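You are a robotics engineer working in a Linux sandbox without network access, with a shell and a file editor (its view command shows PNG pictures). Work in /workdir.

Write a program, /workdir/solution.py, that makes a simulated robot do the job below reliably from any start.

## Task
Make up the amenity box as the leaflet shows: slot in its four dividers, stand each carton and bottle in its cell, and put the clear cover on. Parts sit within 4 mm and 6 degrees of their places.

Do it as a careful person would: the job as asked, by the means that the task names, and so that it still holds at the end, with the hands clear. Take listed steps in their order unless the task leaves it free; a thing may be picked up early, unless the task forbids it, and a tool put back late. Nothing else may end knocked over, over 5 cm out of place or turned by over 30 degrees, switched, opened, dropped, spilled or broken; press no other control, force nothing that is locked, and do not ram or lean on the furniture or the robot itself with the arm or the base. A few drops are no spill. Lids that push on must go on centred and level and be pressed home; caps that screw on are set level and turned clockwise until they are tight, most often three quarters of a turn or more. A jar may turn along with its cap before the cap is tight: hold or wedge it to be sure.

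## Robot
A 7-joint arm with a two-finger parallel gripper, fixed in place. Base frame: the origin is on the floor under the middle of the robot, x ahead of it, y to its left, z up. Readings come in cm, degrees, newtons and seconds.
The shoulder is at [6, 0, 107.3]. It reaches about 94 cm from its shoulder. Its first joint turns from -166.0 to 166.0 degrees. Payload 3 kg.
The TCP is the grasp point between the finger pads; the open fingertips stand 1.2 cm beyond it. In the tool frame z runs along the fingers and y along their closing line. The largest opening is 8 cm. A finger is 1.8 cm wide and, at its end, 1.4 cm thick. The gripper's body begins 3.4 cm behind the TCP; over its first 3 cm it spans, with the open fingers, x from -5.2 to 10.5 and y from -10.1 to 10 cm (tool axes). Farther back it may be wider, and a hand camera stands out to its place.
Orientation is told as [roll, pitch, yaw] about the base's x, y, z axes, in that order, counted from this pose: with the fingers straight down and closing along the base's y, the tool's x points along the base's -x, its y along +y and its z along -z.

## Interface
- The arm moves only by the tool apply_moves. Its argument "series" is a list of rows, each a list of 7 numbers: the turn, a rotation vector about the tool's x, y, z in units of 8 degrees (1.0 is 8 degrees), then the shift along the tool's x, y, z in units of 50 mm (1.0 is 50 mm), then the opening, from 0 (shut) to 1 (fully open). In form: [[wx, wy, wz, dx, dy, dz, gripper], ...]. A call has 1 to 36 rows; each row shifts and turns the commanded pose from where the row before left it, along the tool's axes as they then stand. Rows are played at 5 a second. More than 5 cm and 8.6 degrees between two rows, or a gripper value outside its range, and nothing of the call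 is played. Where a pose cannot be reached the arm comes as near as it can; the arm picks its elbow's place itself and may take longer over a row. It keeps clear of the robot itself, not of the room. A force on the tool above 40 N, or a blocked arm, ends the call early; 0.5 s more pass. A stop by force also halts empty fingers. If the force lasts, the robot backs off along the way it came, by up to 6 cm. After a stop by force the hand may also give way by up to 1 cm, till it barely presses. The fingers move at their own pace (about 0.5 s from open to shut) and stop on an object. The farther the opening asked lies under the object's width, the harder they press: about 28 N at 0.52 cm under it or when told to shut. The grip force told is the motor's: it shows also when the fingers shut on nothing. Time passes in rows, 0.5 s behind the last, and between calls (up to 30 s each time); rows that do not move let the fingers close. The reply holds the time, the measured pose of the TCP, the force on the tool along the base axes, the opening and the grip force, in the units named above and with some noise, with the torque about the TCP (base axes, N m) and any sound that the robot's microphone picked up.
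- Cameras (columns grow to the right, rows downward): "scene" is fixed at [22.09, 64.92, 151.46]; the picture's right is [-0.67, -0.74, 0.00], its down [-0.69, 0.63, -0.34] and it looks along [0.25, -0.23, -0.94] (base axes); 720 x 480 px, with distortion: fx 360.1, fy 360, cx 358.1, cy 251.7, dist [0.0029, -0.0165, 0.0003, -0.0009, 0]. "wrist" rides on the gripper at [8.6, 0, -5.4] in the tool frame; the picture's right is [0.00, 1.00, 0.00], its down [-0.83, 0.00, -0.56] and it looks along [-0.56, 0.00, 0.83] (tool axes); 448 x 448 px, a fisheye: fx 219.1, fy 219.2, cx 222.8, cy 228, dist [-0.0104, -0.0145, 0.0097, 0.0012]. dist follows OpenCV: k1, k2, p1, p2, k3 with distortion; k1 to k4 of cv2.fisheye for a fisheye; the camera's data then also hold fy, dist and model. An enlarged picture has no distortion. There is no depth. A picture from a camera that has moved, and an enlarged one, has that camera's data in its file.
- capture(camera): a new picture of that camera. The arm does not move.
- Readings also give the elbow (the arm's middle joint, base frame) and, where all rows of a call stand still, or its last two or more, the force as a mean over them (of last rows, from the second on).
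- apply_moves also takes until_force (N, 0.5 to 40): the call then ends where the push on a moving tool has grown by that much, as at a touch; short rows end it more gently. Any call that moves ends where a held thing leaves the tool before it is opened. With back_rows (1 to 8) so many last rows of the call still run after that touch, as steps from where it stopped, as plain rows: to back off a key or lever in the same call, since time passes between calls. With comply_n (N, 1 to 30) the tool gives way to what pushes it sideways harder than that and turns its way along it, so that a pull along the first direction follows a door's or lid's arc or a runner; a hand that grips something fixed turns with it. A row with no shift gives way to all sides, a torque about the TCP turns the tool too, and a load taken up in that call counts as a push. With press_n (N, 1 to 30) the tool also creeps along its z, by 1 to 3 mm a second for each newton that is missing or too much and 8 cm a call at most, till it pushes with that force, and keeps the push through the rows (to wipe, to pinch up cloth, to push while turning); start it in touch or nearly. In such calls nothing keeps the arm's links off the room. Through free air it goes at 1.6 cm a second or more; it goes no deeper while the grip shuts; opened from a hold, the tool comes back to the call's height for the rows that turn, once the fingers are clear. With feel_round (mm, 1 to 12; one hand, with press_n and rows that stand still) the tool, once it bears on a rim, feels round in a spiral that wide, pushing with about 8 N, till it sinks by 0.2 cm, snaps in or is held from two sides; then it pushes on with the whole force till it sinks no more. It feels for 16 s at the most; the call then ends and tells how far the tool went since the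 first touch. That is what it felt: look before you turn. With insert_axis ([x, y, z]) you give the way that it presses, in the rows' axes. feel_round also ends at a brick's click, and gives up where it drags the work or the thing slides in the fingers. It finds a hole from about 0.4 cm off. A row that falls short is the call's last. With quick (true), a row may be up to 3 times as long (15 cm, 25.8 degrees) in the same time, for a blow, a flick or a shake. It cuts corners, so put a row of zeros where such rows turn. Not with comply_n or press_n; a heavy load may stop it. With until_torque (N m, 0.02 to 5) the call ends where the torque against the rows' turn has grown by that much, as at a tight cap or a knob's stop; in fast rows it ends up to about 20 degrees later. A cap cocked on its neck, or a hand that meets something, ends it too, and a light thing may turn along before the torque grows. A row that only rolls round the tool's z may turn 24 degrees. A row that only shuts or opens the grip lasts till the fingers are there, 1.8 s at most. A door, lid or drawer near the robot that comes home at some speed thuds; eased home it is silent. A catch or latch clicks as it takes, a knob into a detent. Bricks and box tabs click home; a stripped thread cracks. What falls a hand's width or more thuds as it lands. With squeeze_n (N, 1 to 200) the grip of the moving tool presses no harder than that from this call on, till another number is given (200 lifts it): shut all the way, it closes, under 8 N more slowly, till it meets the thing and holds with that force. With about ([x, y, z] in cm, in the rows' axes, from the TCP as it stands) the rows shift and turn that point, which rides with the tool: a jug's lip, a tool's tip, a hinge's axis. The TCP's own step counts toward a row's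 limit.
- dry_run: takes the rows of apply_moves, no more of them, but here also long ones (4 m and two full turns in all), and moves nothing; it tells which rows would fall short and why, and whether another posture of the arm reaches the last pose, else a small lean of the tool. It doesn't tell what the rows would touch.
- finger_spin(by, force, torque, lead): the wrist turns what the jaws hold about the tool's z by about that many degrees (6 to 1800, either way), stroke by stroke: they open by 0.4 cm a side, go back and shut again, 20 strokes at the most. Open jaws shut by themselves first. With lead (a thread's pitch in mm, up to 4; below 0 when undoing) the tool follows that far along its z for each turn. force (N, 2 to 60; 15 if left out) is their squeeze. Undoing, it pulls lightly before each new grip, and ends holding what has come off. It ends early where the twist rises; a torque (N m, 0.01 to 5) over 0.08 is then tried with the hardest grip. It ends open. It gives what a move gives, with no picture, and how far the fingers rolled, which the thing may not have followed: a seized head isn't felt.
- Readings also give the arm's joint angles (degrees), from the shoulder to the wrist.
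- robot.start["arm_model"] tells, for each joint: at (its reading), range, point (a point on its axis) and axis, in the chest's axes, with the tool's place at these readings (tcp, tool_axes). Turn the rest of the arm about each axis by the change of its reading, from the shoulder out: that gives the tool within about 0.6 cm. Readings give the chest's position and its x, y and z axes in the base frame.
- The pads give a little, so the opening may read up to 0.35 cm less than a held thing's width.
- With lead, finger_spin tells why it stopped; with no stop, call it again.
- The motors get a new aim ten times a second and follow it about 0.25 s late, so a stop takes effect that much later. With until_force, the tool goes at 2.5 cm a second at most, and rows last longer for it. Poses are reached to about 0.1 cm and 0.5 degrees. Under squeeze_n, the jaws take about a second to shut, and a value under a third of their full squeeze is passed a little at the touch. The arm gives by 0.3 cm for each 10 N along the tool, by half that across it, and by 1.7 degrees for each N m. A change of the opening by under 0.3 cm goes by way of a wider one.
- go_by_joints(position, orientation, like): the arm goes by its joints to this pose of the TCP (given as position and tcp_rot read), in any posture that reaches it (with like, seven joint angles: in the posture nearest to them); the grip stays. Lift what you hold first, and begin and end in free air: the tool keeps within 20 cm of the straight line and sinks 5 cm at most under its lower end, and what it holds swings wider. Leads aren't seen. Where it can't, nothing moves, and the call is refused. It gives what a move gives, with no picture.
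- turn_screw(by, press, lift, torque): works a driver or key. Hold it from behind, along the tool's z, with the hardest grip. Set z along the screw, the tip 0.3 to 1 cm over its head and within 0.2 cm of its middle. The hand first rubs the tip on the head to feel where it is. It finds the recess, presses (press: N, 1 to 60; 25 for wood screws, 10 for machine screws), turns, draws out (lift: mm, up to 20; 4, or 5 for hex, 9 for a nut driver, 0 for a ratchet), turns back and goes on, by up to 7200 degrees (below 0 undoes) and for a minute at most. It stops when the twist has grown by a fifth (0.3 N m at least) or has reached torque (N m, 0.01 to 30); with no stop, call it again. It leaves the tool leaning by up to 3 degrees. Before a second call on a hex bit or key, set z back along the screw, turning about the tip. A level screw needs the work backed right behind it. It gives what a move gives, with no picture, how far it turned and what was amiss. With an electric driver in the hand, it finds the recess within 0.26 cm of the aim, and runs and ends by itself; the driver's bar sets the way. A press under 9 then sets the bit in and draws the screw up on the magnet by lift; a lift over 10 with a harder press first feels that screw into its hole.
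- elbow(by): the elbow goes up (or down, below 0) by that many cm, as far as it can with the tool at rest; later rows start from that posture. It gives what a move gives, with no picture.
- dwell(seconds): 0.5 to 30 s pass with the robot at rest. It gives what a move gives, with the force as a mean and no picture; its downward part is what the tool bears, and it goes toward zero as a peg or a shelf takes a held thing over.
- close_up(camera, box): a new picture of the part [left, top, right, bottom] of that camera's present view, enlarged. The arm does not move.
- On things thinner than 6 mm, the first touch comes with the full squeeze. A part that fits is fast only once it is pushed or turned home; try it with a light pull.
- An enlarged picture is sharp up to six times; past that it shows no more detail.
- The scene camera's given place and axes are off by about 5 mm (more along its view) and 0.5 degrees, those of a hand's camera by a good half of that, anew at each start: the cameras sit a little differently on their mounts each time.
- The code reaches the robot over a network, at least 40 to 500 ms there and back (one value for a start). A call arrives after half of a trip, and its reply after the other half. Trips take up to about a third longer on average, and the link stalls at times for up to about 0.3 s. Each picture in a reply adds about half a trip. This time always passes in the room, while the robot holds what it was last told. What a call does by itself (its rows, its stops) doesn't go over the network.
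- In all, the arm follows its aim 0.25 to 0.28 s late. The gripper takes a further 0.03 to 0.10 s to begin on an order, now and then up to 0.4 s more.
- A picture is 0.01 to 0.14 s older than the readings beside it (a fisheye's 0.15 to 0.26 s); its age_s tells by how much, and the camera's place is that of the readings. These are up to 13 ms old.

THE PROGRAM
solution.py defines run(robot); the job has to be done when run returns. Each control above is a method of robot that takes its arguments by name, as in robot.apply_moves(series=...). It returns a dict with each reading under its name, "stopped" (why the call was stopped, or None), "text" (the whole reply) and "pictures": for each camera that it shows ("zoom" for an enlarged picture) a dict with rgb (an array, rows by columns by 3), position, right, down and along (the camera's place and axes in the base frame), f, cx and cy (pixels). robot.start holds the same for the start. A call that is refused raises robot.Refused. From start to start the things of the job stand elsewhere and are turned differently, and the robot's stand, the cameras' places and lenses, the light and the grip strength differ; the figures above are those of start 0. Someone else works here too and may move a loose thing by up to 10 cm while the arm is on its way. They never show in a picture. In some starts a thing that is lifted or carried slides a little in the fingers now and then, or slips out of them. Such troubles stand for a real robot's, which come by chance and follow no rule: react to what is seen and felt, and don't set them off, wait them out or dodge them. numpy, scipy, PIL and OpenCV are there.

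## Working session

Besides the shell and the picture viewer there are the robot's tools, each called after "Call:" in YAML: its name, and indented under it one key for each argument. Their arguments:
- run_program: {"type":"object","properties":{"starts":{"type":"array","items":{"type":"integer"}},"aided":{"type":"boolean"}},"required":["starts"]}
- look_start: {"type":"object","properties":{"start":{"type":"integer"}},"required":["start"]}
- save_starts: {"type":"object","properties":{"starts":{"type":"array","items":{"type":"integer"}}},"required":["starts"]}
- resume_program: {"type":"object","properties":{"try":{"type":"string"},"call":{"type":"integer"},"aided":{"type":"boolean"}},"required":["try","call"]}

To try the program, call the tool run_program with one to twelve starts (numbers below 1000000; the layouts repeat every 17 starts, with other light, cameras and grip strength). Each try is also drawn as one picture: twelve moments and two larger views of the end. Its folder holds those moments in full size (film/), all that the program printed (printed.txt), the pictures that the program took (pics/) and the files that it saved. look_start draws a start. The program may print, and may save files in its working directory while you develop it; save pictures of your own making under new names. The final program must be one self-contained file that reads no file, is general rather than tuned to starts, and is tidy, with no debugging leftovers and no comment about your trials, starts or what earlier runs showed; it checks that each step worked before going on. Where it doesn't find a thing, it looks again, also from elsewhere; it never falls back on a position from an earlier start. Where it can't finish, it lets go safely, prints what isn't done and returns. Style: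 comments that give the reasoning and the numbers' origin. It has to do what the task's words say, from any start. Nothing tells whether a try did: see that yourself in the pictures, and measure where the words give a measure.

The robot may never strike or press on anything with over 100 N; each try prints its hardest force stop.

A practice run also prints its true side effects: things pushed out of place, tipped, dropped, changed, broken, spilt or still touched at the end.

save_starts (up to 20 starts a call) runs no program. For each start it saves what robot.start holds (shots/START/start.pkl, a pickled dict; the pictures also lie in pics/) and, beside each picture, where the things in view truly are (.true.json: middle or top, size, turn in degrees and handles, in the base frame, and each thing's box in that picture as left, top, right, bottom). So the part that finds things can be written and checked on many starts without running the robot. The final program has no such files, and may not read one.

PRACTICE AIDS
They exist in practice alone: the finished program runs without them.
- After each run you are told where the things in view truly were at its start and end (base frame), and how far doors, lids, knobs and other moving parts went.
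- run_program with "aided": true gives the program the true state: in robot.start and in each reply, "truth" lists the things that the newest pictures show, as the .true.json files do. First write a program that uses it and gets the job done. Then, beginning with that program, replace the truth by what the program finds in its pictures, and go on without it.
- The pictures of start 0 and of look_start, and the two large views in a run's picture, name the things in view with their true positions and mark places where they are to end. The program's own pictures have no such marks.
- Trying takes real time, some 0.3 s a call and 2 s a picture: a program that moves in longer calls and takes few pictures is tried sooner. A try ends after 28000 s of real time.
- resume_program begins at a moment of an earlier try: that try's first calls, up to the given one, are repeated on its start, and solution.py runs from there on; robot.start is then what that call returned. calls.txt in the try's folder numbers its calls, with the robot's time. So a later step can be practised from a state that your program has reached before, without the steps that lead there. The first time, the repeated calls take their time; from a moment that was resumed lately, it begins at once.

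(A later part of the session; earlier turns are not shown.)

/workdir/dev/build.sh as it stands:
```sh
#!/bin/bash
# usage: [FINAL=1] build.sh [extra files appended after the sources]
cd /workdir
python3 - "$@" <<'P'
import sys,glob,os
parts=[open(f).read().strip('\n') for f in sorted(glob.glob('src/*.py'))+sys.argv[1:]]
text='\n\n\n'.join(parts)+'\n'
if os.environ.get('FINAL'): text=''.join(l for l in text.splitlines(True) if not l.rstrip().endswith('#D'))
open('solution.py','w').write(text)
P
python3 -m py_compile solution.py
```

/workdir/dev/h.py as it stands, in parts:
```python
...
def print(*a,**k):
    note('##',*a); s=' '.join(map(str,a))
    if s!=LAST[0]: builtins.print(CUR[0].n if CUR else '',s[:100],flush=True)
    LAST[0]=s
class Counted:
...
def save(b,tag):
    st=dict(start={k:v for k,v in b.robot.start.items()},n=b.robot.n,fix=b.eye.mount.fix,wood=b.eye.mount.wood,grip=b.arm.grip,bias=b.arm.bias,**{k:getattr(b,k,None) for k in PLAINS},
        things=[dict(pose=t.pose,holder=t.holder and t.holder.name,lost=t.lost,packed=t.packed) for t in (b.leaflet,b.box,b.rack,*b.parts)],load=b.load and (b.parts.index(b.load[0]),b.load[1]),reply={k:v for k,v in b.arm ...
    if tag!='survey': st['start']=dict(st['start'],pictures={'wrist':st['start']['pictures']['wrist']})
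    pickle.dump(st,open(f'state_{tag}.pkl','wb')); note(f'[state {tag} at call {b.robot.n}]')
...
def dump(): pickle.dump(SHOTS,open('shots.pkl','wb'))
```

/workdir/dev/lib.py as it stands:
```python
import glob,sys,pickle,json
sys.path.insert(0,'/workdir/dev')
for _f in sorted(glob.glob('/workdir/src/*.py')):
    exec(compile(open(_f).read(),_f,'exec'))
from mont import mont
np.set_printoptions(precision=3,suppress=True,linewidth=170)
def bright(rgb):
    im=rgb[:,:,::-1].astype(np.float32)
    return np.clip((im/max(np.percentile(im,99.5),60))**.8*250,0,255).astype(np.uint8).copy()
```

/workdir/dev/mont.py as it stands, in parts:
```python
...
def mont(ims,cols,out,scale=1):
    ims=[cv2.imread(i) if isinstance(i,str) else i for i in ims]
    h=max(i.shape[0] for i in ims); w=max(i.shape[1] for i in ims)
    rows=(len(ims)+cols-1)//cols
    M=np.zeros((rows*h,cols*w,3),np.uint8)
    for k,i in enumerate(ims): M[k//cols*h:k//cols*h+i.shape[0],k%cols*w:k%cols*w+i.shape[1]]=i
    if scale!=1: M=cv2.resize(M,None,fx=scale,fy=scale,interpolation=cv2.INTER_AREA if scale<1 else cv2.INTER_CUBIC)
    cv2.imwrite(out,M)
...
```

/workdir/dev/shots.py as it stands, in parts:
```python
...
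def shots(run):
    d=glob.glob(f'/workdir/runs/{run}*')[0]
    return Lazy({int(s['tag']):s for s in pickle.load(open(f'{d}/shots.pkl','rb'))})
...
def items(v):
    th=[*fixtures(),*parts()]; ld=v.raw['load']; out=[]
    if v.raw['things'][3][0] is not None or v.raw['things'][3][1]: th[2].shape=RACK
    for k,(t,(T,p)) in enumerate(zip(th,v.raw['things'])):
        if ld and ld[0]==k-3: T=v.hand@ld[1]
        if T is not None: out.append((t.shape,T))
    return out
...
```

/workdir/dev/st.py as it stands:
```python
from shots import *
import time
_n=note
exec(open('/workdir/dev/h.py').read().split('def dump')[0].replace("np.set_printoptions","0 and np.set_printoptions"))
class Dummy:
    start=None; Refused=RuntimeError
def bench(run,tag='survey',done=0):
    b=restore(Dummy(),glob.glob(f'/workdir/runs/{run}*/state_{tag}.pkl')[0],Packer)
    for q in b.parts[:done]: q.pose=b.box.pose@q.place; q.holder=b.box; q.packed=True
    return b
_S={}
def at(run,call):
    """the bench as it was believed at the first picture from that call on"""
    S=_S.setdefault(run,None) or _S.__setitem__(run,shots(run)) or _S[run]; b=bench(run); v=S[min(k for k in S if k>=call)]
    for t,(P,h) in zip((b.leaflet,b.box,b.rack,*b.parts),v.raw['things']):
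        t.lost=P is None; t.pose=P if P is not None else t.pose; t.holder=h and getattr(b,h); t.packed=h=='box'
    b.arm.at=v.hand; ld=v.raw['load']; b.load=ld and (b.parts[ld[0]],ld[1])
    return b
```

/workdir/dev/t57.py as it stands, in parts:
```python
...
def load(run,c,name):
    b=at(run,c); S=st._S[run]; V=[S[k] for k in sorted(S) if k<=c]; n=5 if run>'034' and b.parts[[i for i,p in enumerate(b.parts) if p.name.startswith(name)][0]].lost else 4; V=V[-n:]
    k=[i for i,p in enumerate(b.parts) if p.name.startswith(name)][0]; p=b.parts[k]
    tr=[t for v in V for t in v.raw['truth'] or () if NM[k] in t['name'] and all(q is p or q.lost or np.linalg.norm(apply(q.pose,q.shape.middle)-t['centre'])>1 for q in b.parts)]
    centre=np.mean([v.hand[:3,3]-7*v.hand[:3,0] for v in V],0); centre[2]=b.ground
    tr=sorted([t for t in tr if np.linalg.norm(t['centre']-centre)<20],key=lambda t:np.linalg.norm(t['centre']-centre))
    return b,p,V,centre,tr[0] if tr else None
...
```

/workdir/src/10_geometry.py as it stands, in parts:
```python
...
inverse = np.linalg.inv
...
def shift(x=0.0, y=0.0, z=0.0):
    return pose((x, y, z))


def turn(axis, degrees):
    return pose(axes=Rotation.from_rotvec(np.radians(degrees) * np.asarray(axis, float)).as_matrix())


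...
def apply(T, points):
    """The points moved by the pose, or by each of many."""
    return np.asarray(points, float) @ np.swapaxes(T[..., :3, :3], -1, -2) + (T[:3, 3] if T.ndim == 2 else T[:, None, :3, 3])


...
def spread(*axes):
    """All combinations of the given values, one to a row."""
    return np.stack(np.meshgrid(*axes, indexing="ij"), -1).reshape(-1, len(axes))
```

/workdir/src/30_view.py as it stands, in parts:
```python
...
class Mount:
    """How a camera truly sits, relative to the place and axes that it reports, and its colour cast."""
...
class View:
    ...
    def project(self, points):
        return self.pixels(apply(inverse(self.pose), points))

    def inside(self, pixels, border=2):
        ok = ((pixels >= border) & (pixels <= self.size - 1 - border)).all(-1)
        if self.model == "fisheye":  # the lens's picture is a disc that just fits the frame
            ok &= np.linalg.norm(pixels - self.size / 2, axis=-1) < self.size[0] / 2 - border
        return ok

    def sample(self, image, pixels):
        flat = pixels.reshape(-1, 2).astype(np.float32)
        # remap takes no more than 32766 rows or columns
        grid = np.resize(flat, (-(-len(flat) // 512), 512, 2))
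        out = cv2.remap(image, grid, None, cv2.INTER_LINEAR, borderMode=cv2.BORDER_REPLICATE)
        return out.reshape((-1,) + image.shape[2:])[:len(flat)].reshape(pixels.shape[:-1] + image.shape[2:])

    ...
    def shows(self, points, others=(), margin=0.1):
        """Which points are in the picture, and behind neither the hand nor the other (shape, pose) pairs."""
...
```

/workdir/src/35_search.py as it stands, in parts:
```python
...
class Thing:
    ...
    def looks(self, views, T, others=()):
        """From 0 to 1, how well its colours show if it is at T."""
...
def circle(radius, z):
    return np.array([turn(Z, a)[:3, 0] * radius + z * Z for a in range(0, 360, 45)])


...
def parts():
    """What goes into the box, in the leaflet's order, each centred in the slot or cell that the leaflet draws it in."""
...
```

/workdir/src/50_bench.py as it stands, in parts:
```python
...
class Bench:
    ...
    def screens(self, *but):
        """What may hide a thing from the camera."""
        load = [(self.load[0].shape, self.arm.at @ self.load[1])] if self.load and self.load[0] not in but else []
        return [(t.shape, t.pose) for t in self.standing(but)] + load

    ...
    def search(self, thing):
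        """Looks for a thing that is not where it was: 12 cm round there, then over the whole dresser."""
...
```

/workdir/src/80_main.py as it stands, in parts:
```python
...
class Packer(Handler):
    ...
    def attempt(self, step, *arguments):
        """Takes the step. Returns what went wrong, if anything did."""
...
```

View /workdir/dev/a.png

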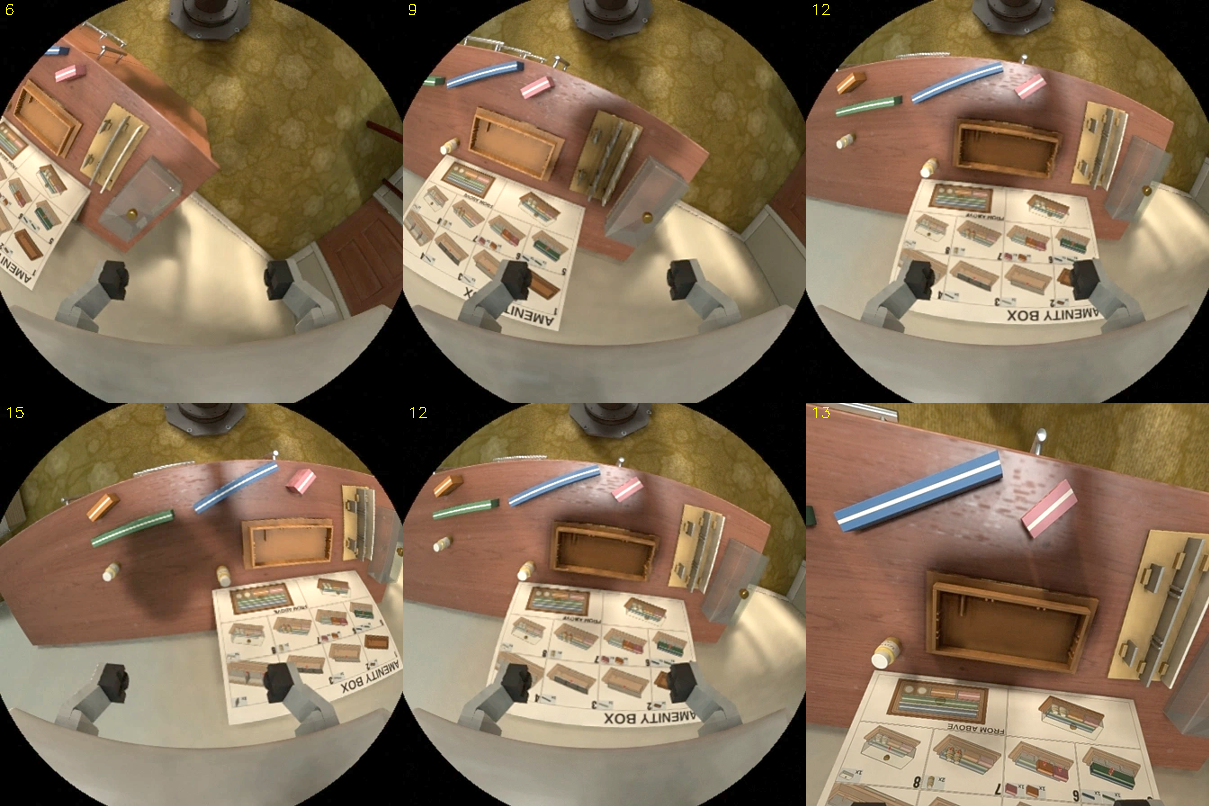

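```bash
cd /workdir/dev && ls ../shots | tr '\n' ' '; ls -d ../runs/* | wc -l; cat > t61.py <<'E'
from st import *
import os
rows=[]
for d in sorted(glob.glob('/workdir/runs/*')):
    if not (os.path.exists(d+'/state_survey.pkl') and os.path.exists(d+'/shots.pkl')): continue
    run=os.path.basename(d)
    try:
        S=shots(run); b=bench(run)
    except Exception as e: continue
    if 13 not in S or any(r[0][4:]==run[4:] for r in rows): continue
    views=[S[k] for k in (7,10,13,16,19) if k in S]
    for v in views: v.mount=b.eye.mount
    out=[]
    for t in (b.leaflet,b.box,b.rack,*b.parts[4:]):
        if t.pose is None: out.append([np.nan]*3); continue
        pts=apply(t.pose,t.marks[0][1]); sc=b.screens(t)
        tt=np.concatenate([v.sample(v.tint,v.project(pts))[v.shows(pts,sc)] for v in views])-b.eye.mount.wood
        out.append([*np.median(tt,0),t.looks(views,t.pose,sc)])
    rows.append((run,np.array(out)))
    print(run,' | '.join('%.2f %.2f (%.2f)'%tuple(o) for o in np.array(out)[[0,1,2,7,9]]))
A=np.array([r[1] for r in rows])
for t,a in zip((b.leaflet,b.box,b.rack,*b.parts[4:]),A.transpose(1,0,2)): print(t.name,np.nanmin(a,0).round(2),np.nanmedian(a,0).round(2),np.nanmax(a,0).round(2))
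E
OMP_NUM_THREADS=1 python3 t61.py
```

```text
0 1 10 11 12 13 14 15 16 2 3 4 5 6 7 8 9 100
29 011_start42 -0.34 0.12 (0.82) | -0.04 -0.20 (0.91) | -0.19 -0.21 (0.96) | -0.26 -0.04 (0.63) | -0.29
29 011_start44 -0.32 0.13 (0.86) | -0.03 -0.20 (0.86) | -0.19 -0.20 (0.92) | -0.29 -0.06 (0.66) | -0.26
29 022_start51 -0.34 0.13 (0.86) | -0.06 -0.19 (0.72) | -0.19 -0.20 (0.90) | -0.28 -0.03 (0.65) | -0.29
29 022_start61 -0.35 0.15 (0.87) | -0.04 -0.20 (0.88) | -0.19 -0.20 (0.93) | -0.27 -0.01 (0.64) | -0.26
29 023_start52 -0.34 0.14 (0.87) | -0.04 -0.20 (0.92) | -0.17 -0.22 (0.91) | -0.28 -0.07 (0.62) | -0.26
29 024_start53 -0.34 0.15 (0.84) | -0.02 -0.22 (0.90) | -0.16 -0.23 (0.88) | -0.32 -0.06 (0.64) | -0.25
29 024_start54 -0.34 0.15 (0.86) | -0.03 -0.20 (0.94) | -0.16 -0.23 (0.89) | -0.33 -0.02 (0.65) | -0.24
29 024_start55 -0.35 0.15 (0.86) | -0.04 -0.21 (0.83) | -0.19 -0.21 (0.95) | -0.32 -0.02 (0.66) | -0.24
29 024_start56 -0.34 0.14 (0.84) | -0.06 -0.17 (0.75) | -0.20 -0.18 (0.94) | -0.25 -0.07 (0.64) | nan n
29 024_start57 -0.35 0.14 (0.85) | -0.06 -0.18 (0.74) | -0.19 -0.20 (0.92) | -0.29 -0.00 (0.69) | -0.24
29 027_start58 -0.34 0.13 (0.84) | -0.07 -0.18 (0.73) | -0.20 -0.19 (0.92) | -0.26 -0.06 (0.68) | -0.24
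29 027_start59 -0.35 0.14 (0.83) | -0.04 -0.20 (0.88) | -0.18 -0.21 (0.92) | -0.29 -0.04 (0.68) | nan n
29 027_start60 -0.36 0.15 (0.86) | -0.07 -0.16 (0.72) | -0.21 -0.18 (0.94) | -0.28 -0.07 (0.66) | -0.21
29 027_start62 -0.35 0.15 (0.87) | -0.07 -0.20 (0.76) | -0.20 -0.21 (0.91) | -0.30 -0.01 (0.70) | -0.27
29 027_start63 -0.34 0.13 (0.86) | -0.06 -0.17 (0.73) | -0.18 -0.20 (0.94) | -0.29 0.02 (0.71) | -0.27 
29 027_start64 -0.33 0.13 (0.82) | -0.04 -0.17 (0.76) | -0.18 -0.19 (0.94) | -0.26 -0.03 (0.59) | -0.27
29 027_start65 -0.36 0.15 (0.86) | -0.07 -0.18 (0.64) | -0.21 -0.20 (0.94) | -0.30 -0.01 (0.67) | -0.22
29 027_start66 -0.32 0.12 (0.82) | -0.06 -0.18 (0.81) | -0.16 -0.24 (0.83) | -0.25 -0.08 (0.48) | -0.24
29 029_start67 -0.35 0.14 (0.85) | -0.05 -0.19 (0.75) | -0.20 -0.19 (0.96) | -0.27 -0.02 (0.66) | nan n
29 029_start71 -0.34 0.13 (0.86) | -0.05 -0.19 (0.81) | -0.20 -0.19 (0.95) | -0.27 -0.02 (0.65) | -0.23
29 030_start69 -0.35 0.15 (0.87) | -0.03 -0.20 (0.95) | -0.16 -0.24 (0.82) | -0.28 -0.02 (0.60) | -0.25
29 030_start74 -0.37 0.16 (0.85) | -0.08 -0.18 (0.62) | -0.23 -0.19 (0.89) | -0.30 0.00 (0.56) | -0.24 
32 030_start80 -0.32 0.11 (0.73) | -0.10 -0.12 (0.45) | -0.26 -0.14 (0.78) | -0.25 -0.04 (0.60) | -0.32
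29 030_start84 -0.35 0.14 (0.86) | -0.04 -0.19 (0.88) | -0.19 -0.20 (0.96) | -0.28 -0.04 (0.67) | -0.22
29 031_start85 -0.35 0.14 (0.88) | -0.04 -0.20 (0.82) | -0.20 -0.20 (0.93) | -0.28 -0.00 (0.64) | -0.25
29 031_start87 -0.34 0.14 (0.86) | -0.05 -0.19 (0.74) | -0.19 -0.20 (0.88) | -0.35 -0.09 (0.62) | -0.26
29 031_start90 -0.33 0.13 (0.80) | -0.04 -0.19 (0.87) | -0.18 -0.22 (0.89) | -0.27 -0.03 (0.66) | -0.26
29 031_start93 -0.30 0.13 (0.78) | -0.03 -0.20 (0.90) | -0.19 -0.21 (0.92) | -0.28 -0.02 (0.64) | -0.27
29 032_start106 -0.35 0.15 (0.86) | -0.03 -0.19 (0.88) | -0.18 -0.20 (0.95) | -0.31 -0.03 (0.68) | -0.2
29 032_start109 -0.35 0.16 (0.83) | -0.04 -0.21 (0.94) | -0.17 -0.23 (0.91) | -0.28 -0.00 (0.63) | -0.2
29 032_start111 -0.35 0.14 (0.87) | -0.04 -0.20 (0.85) | -0.18 -0.21 (0.95) | -0.29 -0.03 (0.67) | -0.2
29 032_start112 -0.37 0.15 (0.86) | -0.07 -0.18 (0.73) | -0.22 -0.18 (0.93) | -0.30 -0.03 (0.67) | -0.2
29 032_start113 -0.36 0.14 (0.87) | -0.07 -0.18 (0.68) | -0.20 -0.19 (0.85) | -0.28 -0.02 (0.68) | -0.2
29 032_start115 -0.33 0.12 (0.81) | -0.07 -0.15 (0.65) | -0.21 -0.18 (0.93) | -0.25 0.00 (0.60) | -0.25
29 032_start116 -0.34 0.14 (0.86) | -0.04 -0.18 (0.76) | -0.18 -0.20 (0.94) | -0.30 -0.03 (0.67) | -0.2
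29 032_start117 -0.33 0.12 (0.80) | -0.06 -0.15 (0.68) | -0.16 -0.22 (0.80) | -0.25 -0.08 (0.63) | -0.2
29 033_start120 -0.36 0.15 (0.88) | -0.06 -0.18 (0.87) | -0.19 -0.21 (0.95) | -0.29 -0.05 (0.63) | -0.2
29 033_start122 -0.35 0.15 (0.86) | -0.03 -0.20 (0.95) | -0.16 -0.23 (0.87) | -0.35 -0.02 (0.63) | -0.2
29 033_start125 -0.35 0.14 (0.85) | -0.05 -0.19 (0.66) | -0.20 -0.19 (0.92) | -0.29 -0.04 (0.68) | -0.2
29 033_start127 -0.36 0.14 (0.82) | -0.05 -0.18 (0.80) | -0.20 -0.19 (0.91) | -0.28 -0.03 (0.68) | -0.2
29 033_start131 -0.35 0.14 (0.86) | -0.05 -0.17 (0.73) | -0.19 -0.20 (0.93) | -0.29 -0.01 (0.67) | -0.2
29 033_start135 -0.36 0.15 (0.87) | -0.07 -0.18 (0.75) | -0.21 -0.19 (0.95) | -0.26 -0.02 (0.66) | -0.2
29 034_start136 -0.34 0.14 (0.86) | -0.05 -0.21 (0.79) | -0.20 -0.20 (0.93) | -0.27 -0.03 (0.64) | -0.2
29 034_start138 -0.39 0.16 (0.86) | -0.09 -0.18 (0.55) | -0.24 -0.18 (0.90) | nan nan (nan) | -0.27 0.1
29 034_start141 -0.31 0.13 (0.79) | -0.01 -0.21 (0.92) | -0.15 -0.23 (0.81) | -0.27 -0.04 (0.62) | -0.2
29 034_start143 -0.35 0.14 (0.84) | -0.07 -0.17 (0.76) | -0.20 -0.21 (0.93) | -0.27 -0.07 (0.67) | -0.2
29 035_start153 -0.33 0.12 (0.84) | -0.03 -0.20 (0.84) | -0.17 -0.21 (0.85) | -0.25 -0.02 (0.63) | -0.2
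29 035_start154 -0.35 0.15 (0.88) | -0.07 -0.16 (0.75) | -0.20 -0.19 (0.94) | -0.29 -0.04 (0.64) | -0.2
29 035_start155 -0.36 0.15 (0.86) | -0.07 -0.19 (0.65) | -0.21 -0.20 (0.89) | -0.35 -0.12 (0.58) | -0.2
29 035_start156 -0.33 0.13 (0.85) | -0.04 -0.19 (0.88) | -0.17 -0.21 (0.93) | -0.34 -0.05 (0.63) | -0.2
29 035_start157 -0.36 0.15 (0.86) | -0.06 -0.19 (0.71) | -0.21 -0.21 (0.95) | -0.33 -0.02 (0.63) | -0.2
29 035_start159 -0.31 0.10 (0.77) | -0.06 -0.17 (0.66) | -0.20 -0.18 (0.89) | -0.28 -0.00 (0.66) | -0.2
29 035_start161 -0.35 0.14 (0.82) | -0.06 -0.19 (0.81) | -0.20 -0.19 (0.92) | -0.30 -0.02 (0.66) | -0.2
29 035_start162 -0.35 0.14 (0.86) | -0.06 -0.20 (0.81) | -0.21 -0.21 (0.96) | -0.30 0.00 (0.68) | -0.20
29 035_start165 -0.36 0.16 (0.85) | -0.11 -0.14 (0.50) | -0.22 -0.18 (0.91) | -0.30 0.00 (0.59) | -0.28
29 035_start167 -0.35 0.15 (0.85) | -0.05 -0.21 (0.74) | -0.19 -0.21 (0.96) | -0.30 -0.01 (0.67) | -0.2
29 035_start169 -0.37 0.15 (0.86) | -0.09 -0.18 (0.71) | -0.22 -0.18 (0.93) | -0.28 -0.05 (0.65) | -0.2
29 leaflet [-0.39  0.1   0.73] [-0.35  0.14  0.86] [-0.3   0.16  0.88]
29 box [-0.11 -0.22  0.45] [-0.05 -0.19  0.76] [-0.01 -0.12  0.95]
29 rack [-0.26 -0.24  0.78] [-0.19 -0.2   0.92] [-0.15 -0.14  0.96]
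29 blue dental kit [-0.72  0.44  0.76] [-0.68  0.49  0.91] [-0.58  0.52  0.95]
29 green dental kit [-0.75 -0.1   0.82] [-0.69 -0.05  0.9 ] [-0.63 -0.02  0.96]
29 shower cap [-0.05  0.22  0.63] [-0.    0.25  0.9 ] [0.04 0.29 0.97]
29 sewing kit [-0.01 -0.4   0.45] [ 0.02 -0.35  0.75] [ 0.07 -0.3   0.87]
29 left bottle [-0.35 -0.12  0.48] [-0.28 -0.03  0.65] [-0.25  0.02  0.71]
29 right bottle [-0.31 -0.08  0.48] [-0.28 -0.02  0.66] [-0.23  0.04  0.72]
29 cover [-0.32  0.06  0.72] [-0.25  0.1   0.84] [-0.2   0.13  0.9 ]
```

```bash
cd /workdir/dev && cat > t62.py <<'E'
from st import *
import builtins
P=builtins.print
S=shots('035_start158')
tr={}
for k in S:
    for t in (S[k].raw['truth'] or []): tr[t['name']+str(np.round(t.get('middle',t.get('middle_cm',[0])))[:1])]=t
    if k>20: break
for n,t in tr.items(): P(n,{k:v for k,v in t.items() if k not in('name','box')})
v=S[13]; P(v.mount.wood)
for name,(x,y) in dict(leaf=(150,385),leaf2=(300,390),leaf3=(100,420),wood=(60,250),wood2=(350,60),wood3=(350,340),wood4=(60,50),rack=(385,200),box=(230,240)).items():
    P(name, np.median(v.tint[y-4:y+5,x-4:x+5].reshape(-1,2),0)-v.mount.wood, v.rgb[y,x])
E
python3 t62.py
```

```text
amenity box[0] {'centre': [44.3, 54.4, 81.7], 'size': [22.8, 11.2, 3.4], 'yaw': -45.0, 'tilt': 0, 'foot_top_z': [80.0, 83.4]}
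plain long divider[0] {'centre': [23.5, 67.9, 82.2], 'size': [19.1, 0.4, 3.2], 'yaw': 51.0, 'tilt': 0, 'foot_top_z': [80.6, 83.8]}
grooved long divider[0] {'centre': [26.3, 65.6, 82.2], 'size': [19.1, 0.7, 3.2], 'yaw': 51.0, 'tilt': 0, 'foot_top_z': [80.6, 83.8]}
short divider[0] {'centre': [32.0, 67.4, 82.2], 'size': [3.0, 0.4, 3.2], 'yaw': 51.0, 'tilt': 0, 'foot_top_z': [80.6, 83.8]}
dental kit carton[0] {'centre': [62.3, 24.6, 82.0], 'size': [18.3, 1.8, 4.0], 'yaw': 140.0, 'tilt': 0, 'foot_top_z': [80.0, 84.0]}
shower cap carton[0] {'centre': [33.0, 45.9, 82.3], 'size': [5.5, 2.3, 4.6], 'yaw': -178.0, 'tilt': 0, 'foot_top_z': [80.0, 84.6]}
sewing kit carton[0] {'centre': [61.3, 16.9, 82.3], 'size': [6.1, 2.3, 4.6], 'yaw': -20.0, 'tilt': 0, 'foot_top_z': [80.0, 84.6]}
lotion bottle[0] {'centre': [73.3, 25.5, 82.9], 'size': [2.6, 2.6, 5.9], 'yaw': -90.0, 'tilt': 0, 'foot_top_z': [80.0, 85.9]}
clear cover[0] {'centre': [20.4, 78.4, 84.4], 'size': [21.2, 10.0, 8.8], 'yaw': 43.0, 'tilt': 0, 'foot_top_z': [80.0, 88.8]}
divider rack[0] {'centre': [26.2, 65.7, 80.8], 'size': [10.0, 20.0, 1.6], 'yaw': -39.0, 'tilt': 0, 'foot_top_z': [80.0, 81.6]}
leaflet[0] {'centre': [54.9, 67.5, 94.3], 'size': [42.0, 14.5, 28.7], 'yaw': -43.0, 'tilt': 0, 'foot_top_z': [80.0, 108.7]}
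[ 0.369 -0.236]
leaf [-0.168 -0.04 ] [101  78  59]
leaf2 [-0.269  0.05 ] [110  97  74]
leaf3 [-0.281  0.061] [145 132 109]
wood [ 0.062 -0.029] [91 56 39]
wood2 [-0.18  -0.334] [82 67 33]
wood3 [-0.253  0.039] [128 113  91]
wood4 [0.041 0.045] [109  68  54]
rack [-0.216 -0.037] [54 44 32]
box [ 0.078 -0.305] [57 32 13]
```

Call:
save_starts:
  starts: [200,201,202,203,204,205,206,207,208,209,210,211,212,213,214,215,216,217,218,219]

```text
shots/200: start.pkl, pics/000_scene.true.json, pics/000_wrist.true.json
shots/201: start.pkl, pics/000_scene.true.json, pics/000_wrist.true.json
shots/202: start.pkl, pics/000_scene.true.json, pics/000_wrist.true.json
shots/203: start.pkl, pics/000_scene.true.json, pics/000_wrist.true.json
shots/204: start.pkl, pics/000_scene.true.json, pics/000_wrist.true.json
shots/205: start.pkl, pics/000_scene.true.json, pics/000_wrist.true.json
shots/206: start.pkl, pics/000_scene.true.json, pics/000_wrist.true.json
shots/207: start.pkl, pics/000_scene.true.json, pics/000_wrist.true.json
shots/208: start.pkl, pics/000_scene.true.json, pics/000_wrist.true.json
shots/209: start.pkl, pics/000_scene.true.json, pics/000_wrist.true.json
shots/210: start.pkl, pics/000_scene.true.json, pics/000_wrist.true.json
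shots/211: start.pkl, pics/000_scene.true.json, pics/000_wrist.true.json
shots/212: start.pkl, pics/000_scene.true.json, pics/000_wrist.true.json
shots/213: start.pkl, pics/000_scene.true.json, pics/000_wrist.true.json
shots/214: start.pkl, pics/000_scene.true.json, pics/000_wrist.true.json
shots/215: start.pkl, pics/000_scene.true.json, pics/000_wrist.true.json
shots/216: start.pkl, pics/000_scene.true.json, pics/000_wrist.true.json
shots/217: start.pkl, pics/000_scene.true.json, pics/000_wrist.true.json
shots/218: start.pkl, pics/000_scene.true.json, pics/000_wrist.true.json
shots/219: start.pkl, pics/000_scene.true.json, pics/000_wrist.true.json
```

Call:
save_starts:
  starts: [220,221,222,223,224,225,226,227,228,229,230,231,232,233,234,235,236,237,238,239]

```text
shots/220: start.pkl, pics/000_scene.true.json, pics/000_wrist.true.json
shots/221: start.pkl, pics/000_scene.true.json, pics/000_wrist.true.json
shots/222: start.pkl, pics/000_scene.true.json, pics/000_wrist.true.json
shots/223: start.pkl, pics/000_scene.true.json, pics/000_wrist.true.json
shots/224: start.pkl, pics/000_scene.true.json, pics/000_wrist.true.json
shots/225: start.pkl, pics/000_scene.true.json, pics/000_wrist.true.json
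shots/226: start.pkl, pics/000_scene.true.json, pics/000_wrist.true.json
shots/227: start.pkl, pics/000_scene.true.json, pics/000_wrist.true.json
shots/228: start.pkl, pics/000_scene.true.json, pics/000_wrist.true.json
shots/229: start.pkl, pics/000_scene.true.json, pics/000_wrist.true.json
shots/230: start.pkl, pics/000_scene.true.json, pics/000_wrist.true.json
shots/231: start.pkl, pics/000_scene.true.json, pics/000_wrist.true.json
shots/232: start.pkl, pics/000_scene.true.json, pics/000_wrist.true.json
shots/233: start.pkl, pics/000_scene.true.json, pics/000_wrist.true.json
shots/234: start.pkl, pics/000_scene.true.json, pics/000_wrist.true.json
shots/235: start.pkl, pics/000_scene.true.json, pics/000_wrist.true.json
shots/236: start.pkl, pics/000_scene.true.json, pics/000_wrist.true.json
shots/237: start.pkl, pics/000_scene.true.json, pics/000_wrist.true.json
shots/238: start.pkl, pics/000_scene.true.json, pics/000_wrist.true.json
shots/239: start.pkl, pics/000_scene.true.json, pics/000_wrist.true.json
```

Call:
save_starts:
  starts: [240,241,242,243,244,245,246,247,248,249,250,251,252,253,254,255,256,257,258,259]

```text
shots/240: start.pkl, pics/000_scene.true.json, pics/000_wrist.true.json
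shots/241: start.pkl, pics/000_scene.true.json, pics/000_wrist.true.json
shots/242: start.pkl, pics/000_scene.true.json, pics/000_wrist.true.json
shots/243: start.pkl, pics/000_scene.true.json, pics/000_wrist.true.json
shots/244: start.pkl, pics/000_scene.true.json, pics/000_wrist.true.json
shots/245: start.pkl, pics/000_scene.true.json, pics/000_wrist.true.json
shots/246: start.pkl, pics/000_scene.true.json, pics/000_wrist.true.json
shots/247: start.pkl, pics/000_scene.true.json, pics/000_wrist.true.json
shots/248: start.pkl, pics/000_scene.true.json, pics/000_wrist.true.json
shots/249: start.pkl, pics/000_scene.true.json, pics/000_wrist.true.json
shots/250: start.pkl, pics/000_scene.true.json, pics/000_wrist.true.json
shots/251: start.pkl, pics/000_scene.true.json, pics/000_wrist.true.json
shots/252: start.pkl, pics/000_scene.true.json, pics/000_wrist.true.json
shots/253: start.pkl, pics/000_scene.true.json, pics/000_wrist.true.json
shots/254: start.pkl, pics/000_scene.true.json, pics/000_wrist.true.json
shots/255: start.pkl, pics/000_scene.true.json, pics/000_wrist.true.json
shots/256: start.pkl, pics/000_scene.true.json, pics/000_wrist.true.json
shots/257: start.pkl, pics/000_scene.true.json, pics/000_wrist.true.json
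shots/258: start.pkl, pics/000_scene.true.json, pics/000_wrist.true.json
shots/259: start.pkl, pics/000_scene.true.json, pics/000_wrist.true.json
```

Call:
save_starts:
  starts: [260,261,262,263,264,265,266,267,268,269,270,271,272,273,274,275,276,277,278,279]

```text
shots/260: start.pkl, pics/000_scene.true.json, pics/000_wrist.true.json
shots/261: start.pkl, pics/000_scene.true.json, pics/000_wrist.true.json
shots/262: start.pkl, pics/000_scene.true.json, pics/000_wrist.true.json
shots/263: start.pkl, pics/000_scene.true.json, pics/000_wrist.true.json
shots/264: start.pkl, pics/000_scene.true.json, pics/000_wrist.true.json
shots/265: start.pkl, pics/000_scene.true.json, pics/000_wrist.true.json
shots/266: start.pkl, pics/000_scene.true.json, pics/000_wrist.true.json
shots/267: start.pkl, pics/000_scene.true.json, pics/000_wrist.true.json
shots/268: start.pkl, pics/000_scene.true.json, pics/000_wrist.true.json
shots/269: start.pkl, pics/000_scene.true.json, pics/000_wrist.true.json
shots/270: start.pkl, pics/000_scene.true.json, pics/000_wrist.true.json
shots/271: start.pkl, pics/000_scene.true.json, pics/000_wrist.true.json
shots/272: start.pkl, pics/000_scene.true.json, pics/000_wrist.true.json
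shots/273: start.pkl, pics/000_scene.true.json, pics/000_wrist.true.json
shots/274: start.pkl, pics/000_scene.true.json, pics/000_wrist.true.json
shots/275: start.pkl, pics/000_scene.true.json, pics/000_wrist.true.json
shots/276: start.pkl, pics/000_scene.true.json, pics/000_wrist.true.json
shots/277: start.pkl, pics/000_scene.true.json, pics/000_wrist.true.json
shots/278: start.pkl, pics/000_scene.true.json, pics/000_wrist.true.json
shots/279: start.pkl, pics/000_scene.true.json, pics/000_wrist.true.json
```

Call:
save_starts:
  starts: [280,281,282,283,284,285,286,287,288,289,290,291,292,293,294,295,296,297,298,158]

```text
shots/280: start.pkl, pics/000_scene.true.json, pics/000_wrist.true.json
shots/281: start.pkl, pics/000_scene.true.json, pics/000_wrist.true.json
shots/282: start.pkl, pics/000_scene.true.json, pics/000_wrist.true.json
shots/283: start.pkl, pics/000_scene.true.json, pics/000_wrist.true.json
shots/284: start.pkl, pics/000_scene.true.json, pics/000_wrist.true.json
shots/285: start.pkl, pics/000_scene.true.json, pics/000_wrist.true.json
shots/286: start.pkl, pics/000_scene.true.json, pics/000_wrist.true.json
shots/287: start.pkl, pics/000_scene.true.json, pics/000_wrist.true.json
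shots/288: start.pkl, pics/000_scene.true.json, pics/000_wrist.true.json
shots/289: start.pkl, pics/000_scene.true.json, pics/000_wrist.true.json
shots/290: start.pkl, pics/000_scene.true.json, pics/000_wrist.true.json
shots/291: start.pkl, pics/000_scene.true.json, pics/000_wrist.true.json
shots/292: start.pkl, pics/000_scene.true.json, pics/000_wrist.true.json
shots/293: start.pkl, pics/000_scene.true.json, pics/000_wrist.true.json
shots/294: start.pkl, pics/000_scene.true.json, pics/000_wrist.true.json
shots/295: start.pkl, pics/000_scene.true.json, pics/000_wrist.true.json
shots/296: start.pkl, pics/000_scene.true.json, pics/000_wrist.true.json
shots/297: start.pkl, pics/000_scene.true.json, pics/000_wrist.true.json
shots/298: start.pkl, pics/000_scene.true.json, pics/000_wrist.true.json
shots/158: start.pkl, pics/000_scene.true.json, pics/000_wrist.true.json
```

```bash
cd /workdir && python3 -c "
import json;d=json.load(open('shots/200/pics/000_scene.true.json'));print(str(d)[:1500])"; cat dev/mont.py
```

```text
{'time_s': 0.0, 'things': [{'name': 'amenity box', 'centre': [41.5, 48.2, 81.7], 'size': [22.8, 11.2, 3.4], 'yaw': -43.0, 'tilt': 0, 'foot_top_z': [80.0, 83.4], 'box': [285, 218, 362, 258]}, {'name': 'plain long divider', 'centre': [23.0, 60.7, 82.2], 'size': [19.1, 0.4, 3.2], 'yaw': 45.0, 'tilt': 0, 'foot_top_z': [80.6, 83.8], 'box': [242, 207, 280, 243]}, {'name': 'grooved long divider', 'centre': [25.6, 58.1, 82.2], 'size': [19.1, 0.7, 3.2], 'yaw': 45.0, 'tilt': 0, 'foot_top_z': [80.6, 83.8], 'box': [251, 209, 287, 246]}, {'name': 'short divider', 'centre': [24.5, 52.2, 82.2], 'size': [3.0, 0.4, 3.2], 'yaw': 45.0, 'tilt': 0, 'foot_top_z': [80.6, 83.8], 'box': [266, 231, 274, 243]}, {'name': 'short divider', 'centre': [31.5, 59.3, 82.2], 'size': [3.0,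 0.4, 3.2], 'yaw': 45.0, 'tilt': 0, 'foot_top_z': [80.6, 83.8], 'box': [284, 216, 290, 227]}, {'name': 'dental kit carton', 'centre': [53.5, 28.8, 82.0], 'size': [18.3, 1.8, 4.0], 'yaw': 135.0, 'tilt': 0, 'foot_top_z': [80.0, 84.0], 'box': [349, 247, 409, 278]}, {'name': 'dental kit carton', 'centre': [79.1, 24.6, 82.0], 'size': [18.3, 1.8, 4.0], 'yaw': 38.0, 'tilt': 0, 'foot_top_z': [80.0, 84.0], 'box': [446, 233, 476, 276]}, {'name': 'shower cap carton', 'centre': [32.2, 41.6, 82.3], 'size': [5.5, 2.3, 4.6], 'yaw': 116.0, 'tilt': 0, 'foot_top_z': [80.0, 84.6], 'box': [290, 240, 308, 262]}, {'name': 'sewing kit carton', 'centre': [63.0, 40.3, 82.3], 'size': [6.1, 2.3, 4.6], 'yaw': 43.0, 'tilt': 0, 'foot_top_z': [80.0, 84.6], '
import sys,cv2,numpy as np
def mont(ims,cols,out,scale=1):
    ims=[cv2.imread(i) if isinstance(i,str) else i for i in ims]
    h=max(i.shape[0] for i in ims); w=max(i.shape[1] for i in ims)
    rows=(len(ims)+cols-1)//cols
    M=np.zeros((rows*h,cols*w,3),np.uint8)
    for k,i in enumerate(ims): M[k//cols*h:k//cols*h+i.shape[0],k%cols*w:k%cols*w+i.shape[1]]=i
    if scale!=1: M=cv2.resize(M,None,fx=scale,fy=scale,interpolation=cv2.INTER_AREA if scale<1 else cv2.INTER_CUBIC)
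    cv2.imwrite(out,M)
if __name__=='__main__':
    mont(sys.argv[3:],int(sys.argv[1]),'/workdir/dev/a.png',float(sys.argv[2]))
```

```bash
cd /workdir/dev && cat > t63.py <<'E'
from lib import *
import os
R=[]
for n in [158,*range(0,17),*range(200,299)]:
    st=pickle.load(open(f'/workdir/shots/{n}/start.pkl','rb'))
    row={'n':n}
    for cam in ('scene','wrist'):
        tr=json.load(open(f'/workdir/shots/{n}/pics/000_{cam}.true.json'))['things']
        m=Mount(); v=View(st['pictures'][cam],m)
        lum=v.rgb[v.rgb.sum(2)>20].mean()
        g=v.rgb.astype(np.float32); noise=np.median(np.abs(g-cv2.medianBlur(v.rgb,3))[v.rgb.sum(2)>20].mean(-1))
        row[cam+'lum']=lum; row[cam+'noise']=noise
        if cam=='wrist': continue
        # wood: ground points round the things
        pts=np.array([[*(np.array(t['centre'][:2])+d),80] for t in tr if 'carton' in t['name'] or 'bottle' in t['name'] for d in circle(4,0)[:,:2]])
        px=v.project(pts); tt=v.sample(v.tint,px)[v.inside(px)]
        w=np.median(tt,0); row['wood']=w; row['woodlum']=np.median(v.sample(v.smooth,px)[v.inside(px)].mean(1))
        for t in tr:
            if t['name']=='leaflet':
                T=shift(*t['centre'])@turn(Z,t['yaw'])@turn(X,-15)
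                P=apply(T,spread(np.linspace(-19,19,20),[0],np.linspace(-13,13,14)))
                px=v.project(P); ok=v.inside(px); s=v.sample(v.smooth,px)[ok].mean(1); tt=v.sample(v.tint,px)[ok]
                k=s>np.percentile(s,50); row['leaf']=np.median(tt[k],0)-w; row['leaflum']=np.median(s[k])
    R.append(row)
pickle.dump(R,open('/tmp/lights.pkl','wb'))
L=[r for r in R if 'leaf' in r]; print(len(L))
f=lambda r:f"{r['n']}({r['n']%17}): {r['leaf'].round(2)} {r['leaflum']/r['woodlum']:.1f}"
L.sort(key=lambda r:r['leaf'][0]-r['leaf'][1]); print(*map(f,L[:5]),'..',f(L[len(L)//2]),'..',*map(f,L[-10:]),sep='\n')
for key in ('wristlum','wristnoise','woodlum'):
    R.sort(key=lambda r:r[key]); print(key,[(r['n'],round(float(r[key]),1)) for r in R[:6]+[R[len(R)//2]]+R[-6:]])
for i in (0,1):
    R.sort(key=lambda r:r['wood'][i]); print('wood',[(r['n'],round(float(r['wood'][i]),2)) for r in R[:4]+[R[len(R)//2]]+R[-4:]])
E
python3 t63.py
```

```text
19
215(11): [-0.4   0.18] 2.1
253(15): [-0.39  0.17] 2.3
13(13): [-0.39  0.17] 2.0
294(5): [-0.39  0.17] 2.1
239(1): [-0.38  0.16] 2.3
..
251(13): [-0.37  0.15] 2.1
..
251(13): [-0.37  0.15] 2.1
15(15): [-0.34  0.17] 2.1
268(13): [-0.36  0.15] 2.1
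218(14): [-0.37  0.14] 2.0
204(0): [-0.35  0.15] 2.1
260(5): [-0.35  0.15] 2.3
2(2): [-0.35  0.15] 2.1
16(16): [-0.34  0.14] 2.1
250(12): [-0.32  0.15] 2.2
284(12): [-0.27  0.07] 1.9
wristlum [(222, 54.6), (292, 56.2), (158, 56.8), (250, 57.4), (220, 57.4), (275, 57.5), (232, 69.9), (239, 88.4), (205, 88.6), (245, 89.0), (296, 89.5), (234, 90.7), (243, 99.2)]
wristnoise [(222, 0.3), (292, 0.3), (158, 0.3), (250, 0.3), (220, 0.3), (275, 0.3), (264, 0.3), (231, 0.7), (211, 0.7), (14, 0.7), (259, 0.7), (253, 0.7), (234, 0.7)]
woodlum [(250, 63.3), (223, 66.0), (276, 66.2), (203, 66.8), (296, 68.7), (262, 68.9), (268, 86.2), (210, 109.6), (214, 109.8), (293, 110.3), (279, 110.8), (269, 111.2), (219, 116.8)]
wood [(231, 0.25), (214, 0.32), (284, 0.32), (202, 0.34), (285, 0.43), (270, 0.52), (210, 0.52), (255, 0.54), (280, 0.56)]
wood [(280, -0.36), (248, -0.34), (255, -0.33), (224, -0.33), (13, -0.27), (263, -0.19), (201, -0.19), (284, -0.18), (219, -0.16)]
```

```bash
cd /workdir/dev && cat > t63.py <<'E'
from lib import *
import os,re
REL={}
for d in sorted(glob.glob('/workdir/runs/0[23]*/state_survey.pkl')):
    st=pickle.load(open(d,'rb')); n=int(re.search(r'start(\d+)',d)[1])
    th=st['things']
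    if isinstance(th[0],dict): REL[n%17]=inverse(th[1]['pose'])@th[0]['pose']
R=[];ims={}
for n in [158,*range(0,17),*range(200,299)]:
    st=pickle.load(open(f'/workdir/shots/{n}/start.pkl','rb'))
    row={'n':n}
    tr=json.load(open(f'/workdir/shots/{n}/pics/000_scene.true.json'))['things']
    v=View(st['pictures']['scene'],Mount())
    box=[t for t in tr if t['name']=='amenity box']
    pts=np.array([[*(np.array(t['centre'][:2])+d),80] for t in tr if 'carton' in t['name'] or 'bottle' in t['name'] for d in circle(4,0)[:,:2]])
    if not box or n%17 not in REL or not len(pts): continue
    px=v.project(pts); w=np.median(v.sample(v.tint,px)[v.inside(px)],0); wl=np.median(v.sample(v.smooth,px)[v.inside(px)].mean(1))
    T=shift(*box[0]['centre'][:2],80)@turn(Z,box[0]['yaw'])@REL[n%17]
    P=apply(T,spread(np.linspace(-19,19,20),[0],np.linspace(1,20,14)))
    px=v.project(P); ok=v.inside(px)
    if ok.sum()<50: continue
    s=v.sample(v.smooth,px)[ok].mean(1); tt=v.sample(v.tint,px)[ok]
    k=s>np.percentile(s,50); row['leaf']=np.median(tt[k],0)-w; row['l']=np.median(s[k])/wl
    R.append(row); ims[n]=v.rgb[:,:,::-1]
print(len(R))
f=lambda r:f"{r['n']}({r['n']%17}): {r['leaf'].round(2)} {r['l']:.1f}"
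R.sort(key=lambda r:r['leaf'][0]-r['leaf'][1]); print(*map(f,R[:5]),'..',f(R[len(R)//2]),'..',*map(f,R[-10:]),sep='\n')
mont([cv2.putText(ims[r['n']].copy(),str(r['n']),(10,40),0,1.3,(0,255,255),2) for r in R[:3]+R[-6:]],3,'/workdir/dev/a.png',0.55)
E
python3 t63.py
```

```text
112
210(6): [-0.42  0.18] 2.1
295(6): [-0.42  0.17] 2.5
259(4): [-0.41  0.18] 2.0
280(8): [-0.41  0.17] 2.0
212(8): [-0.4   0.17] 2.0
..
263(8): [-0.37  0.15] 2.0
..
250(12): [-0.32  0.15] 2.2
265(10): [-0.31  0.15] 2.3
233(12): [-0.32  0.13] 2.0
271(16): [-0.33  0.11] 1.9
287(15): [-0.29  0.12] 1.9
219(15): [-0.3  0.1] 1.8
158(5): [-0.3   0.07] 2.0
202(15): [-0.24  0.12] 1.8
231(10): [-0.22  0.14] 2.1
284(12): [-0.27  0.07] 1.9
```

View /workdir/dev/a.png

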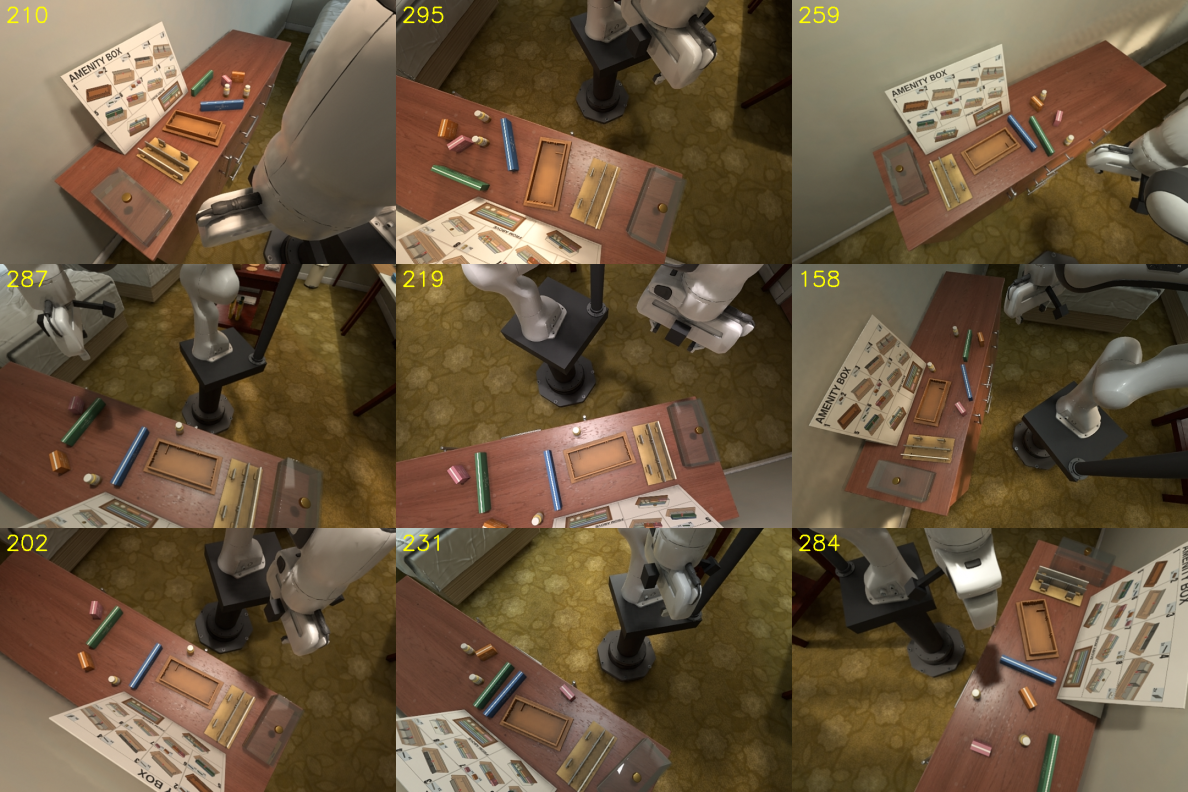

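```bash
cd /workdir && cat > dev/e15.py <<'E'
def run(robot):
    try:
        p=Packer(Counted(robot))
        if not p.attempt(p.survey): save(p,'survey')
        print('lost',[t.name for t in (p.leaflet,p.box,p.rack,*p.parts) if t.lost])
    finally: dump()
E
dev/build.sh dev/h.py dev/e15.py
```

```text
(no output)
```

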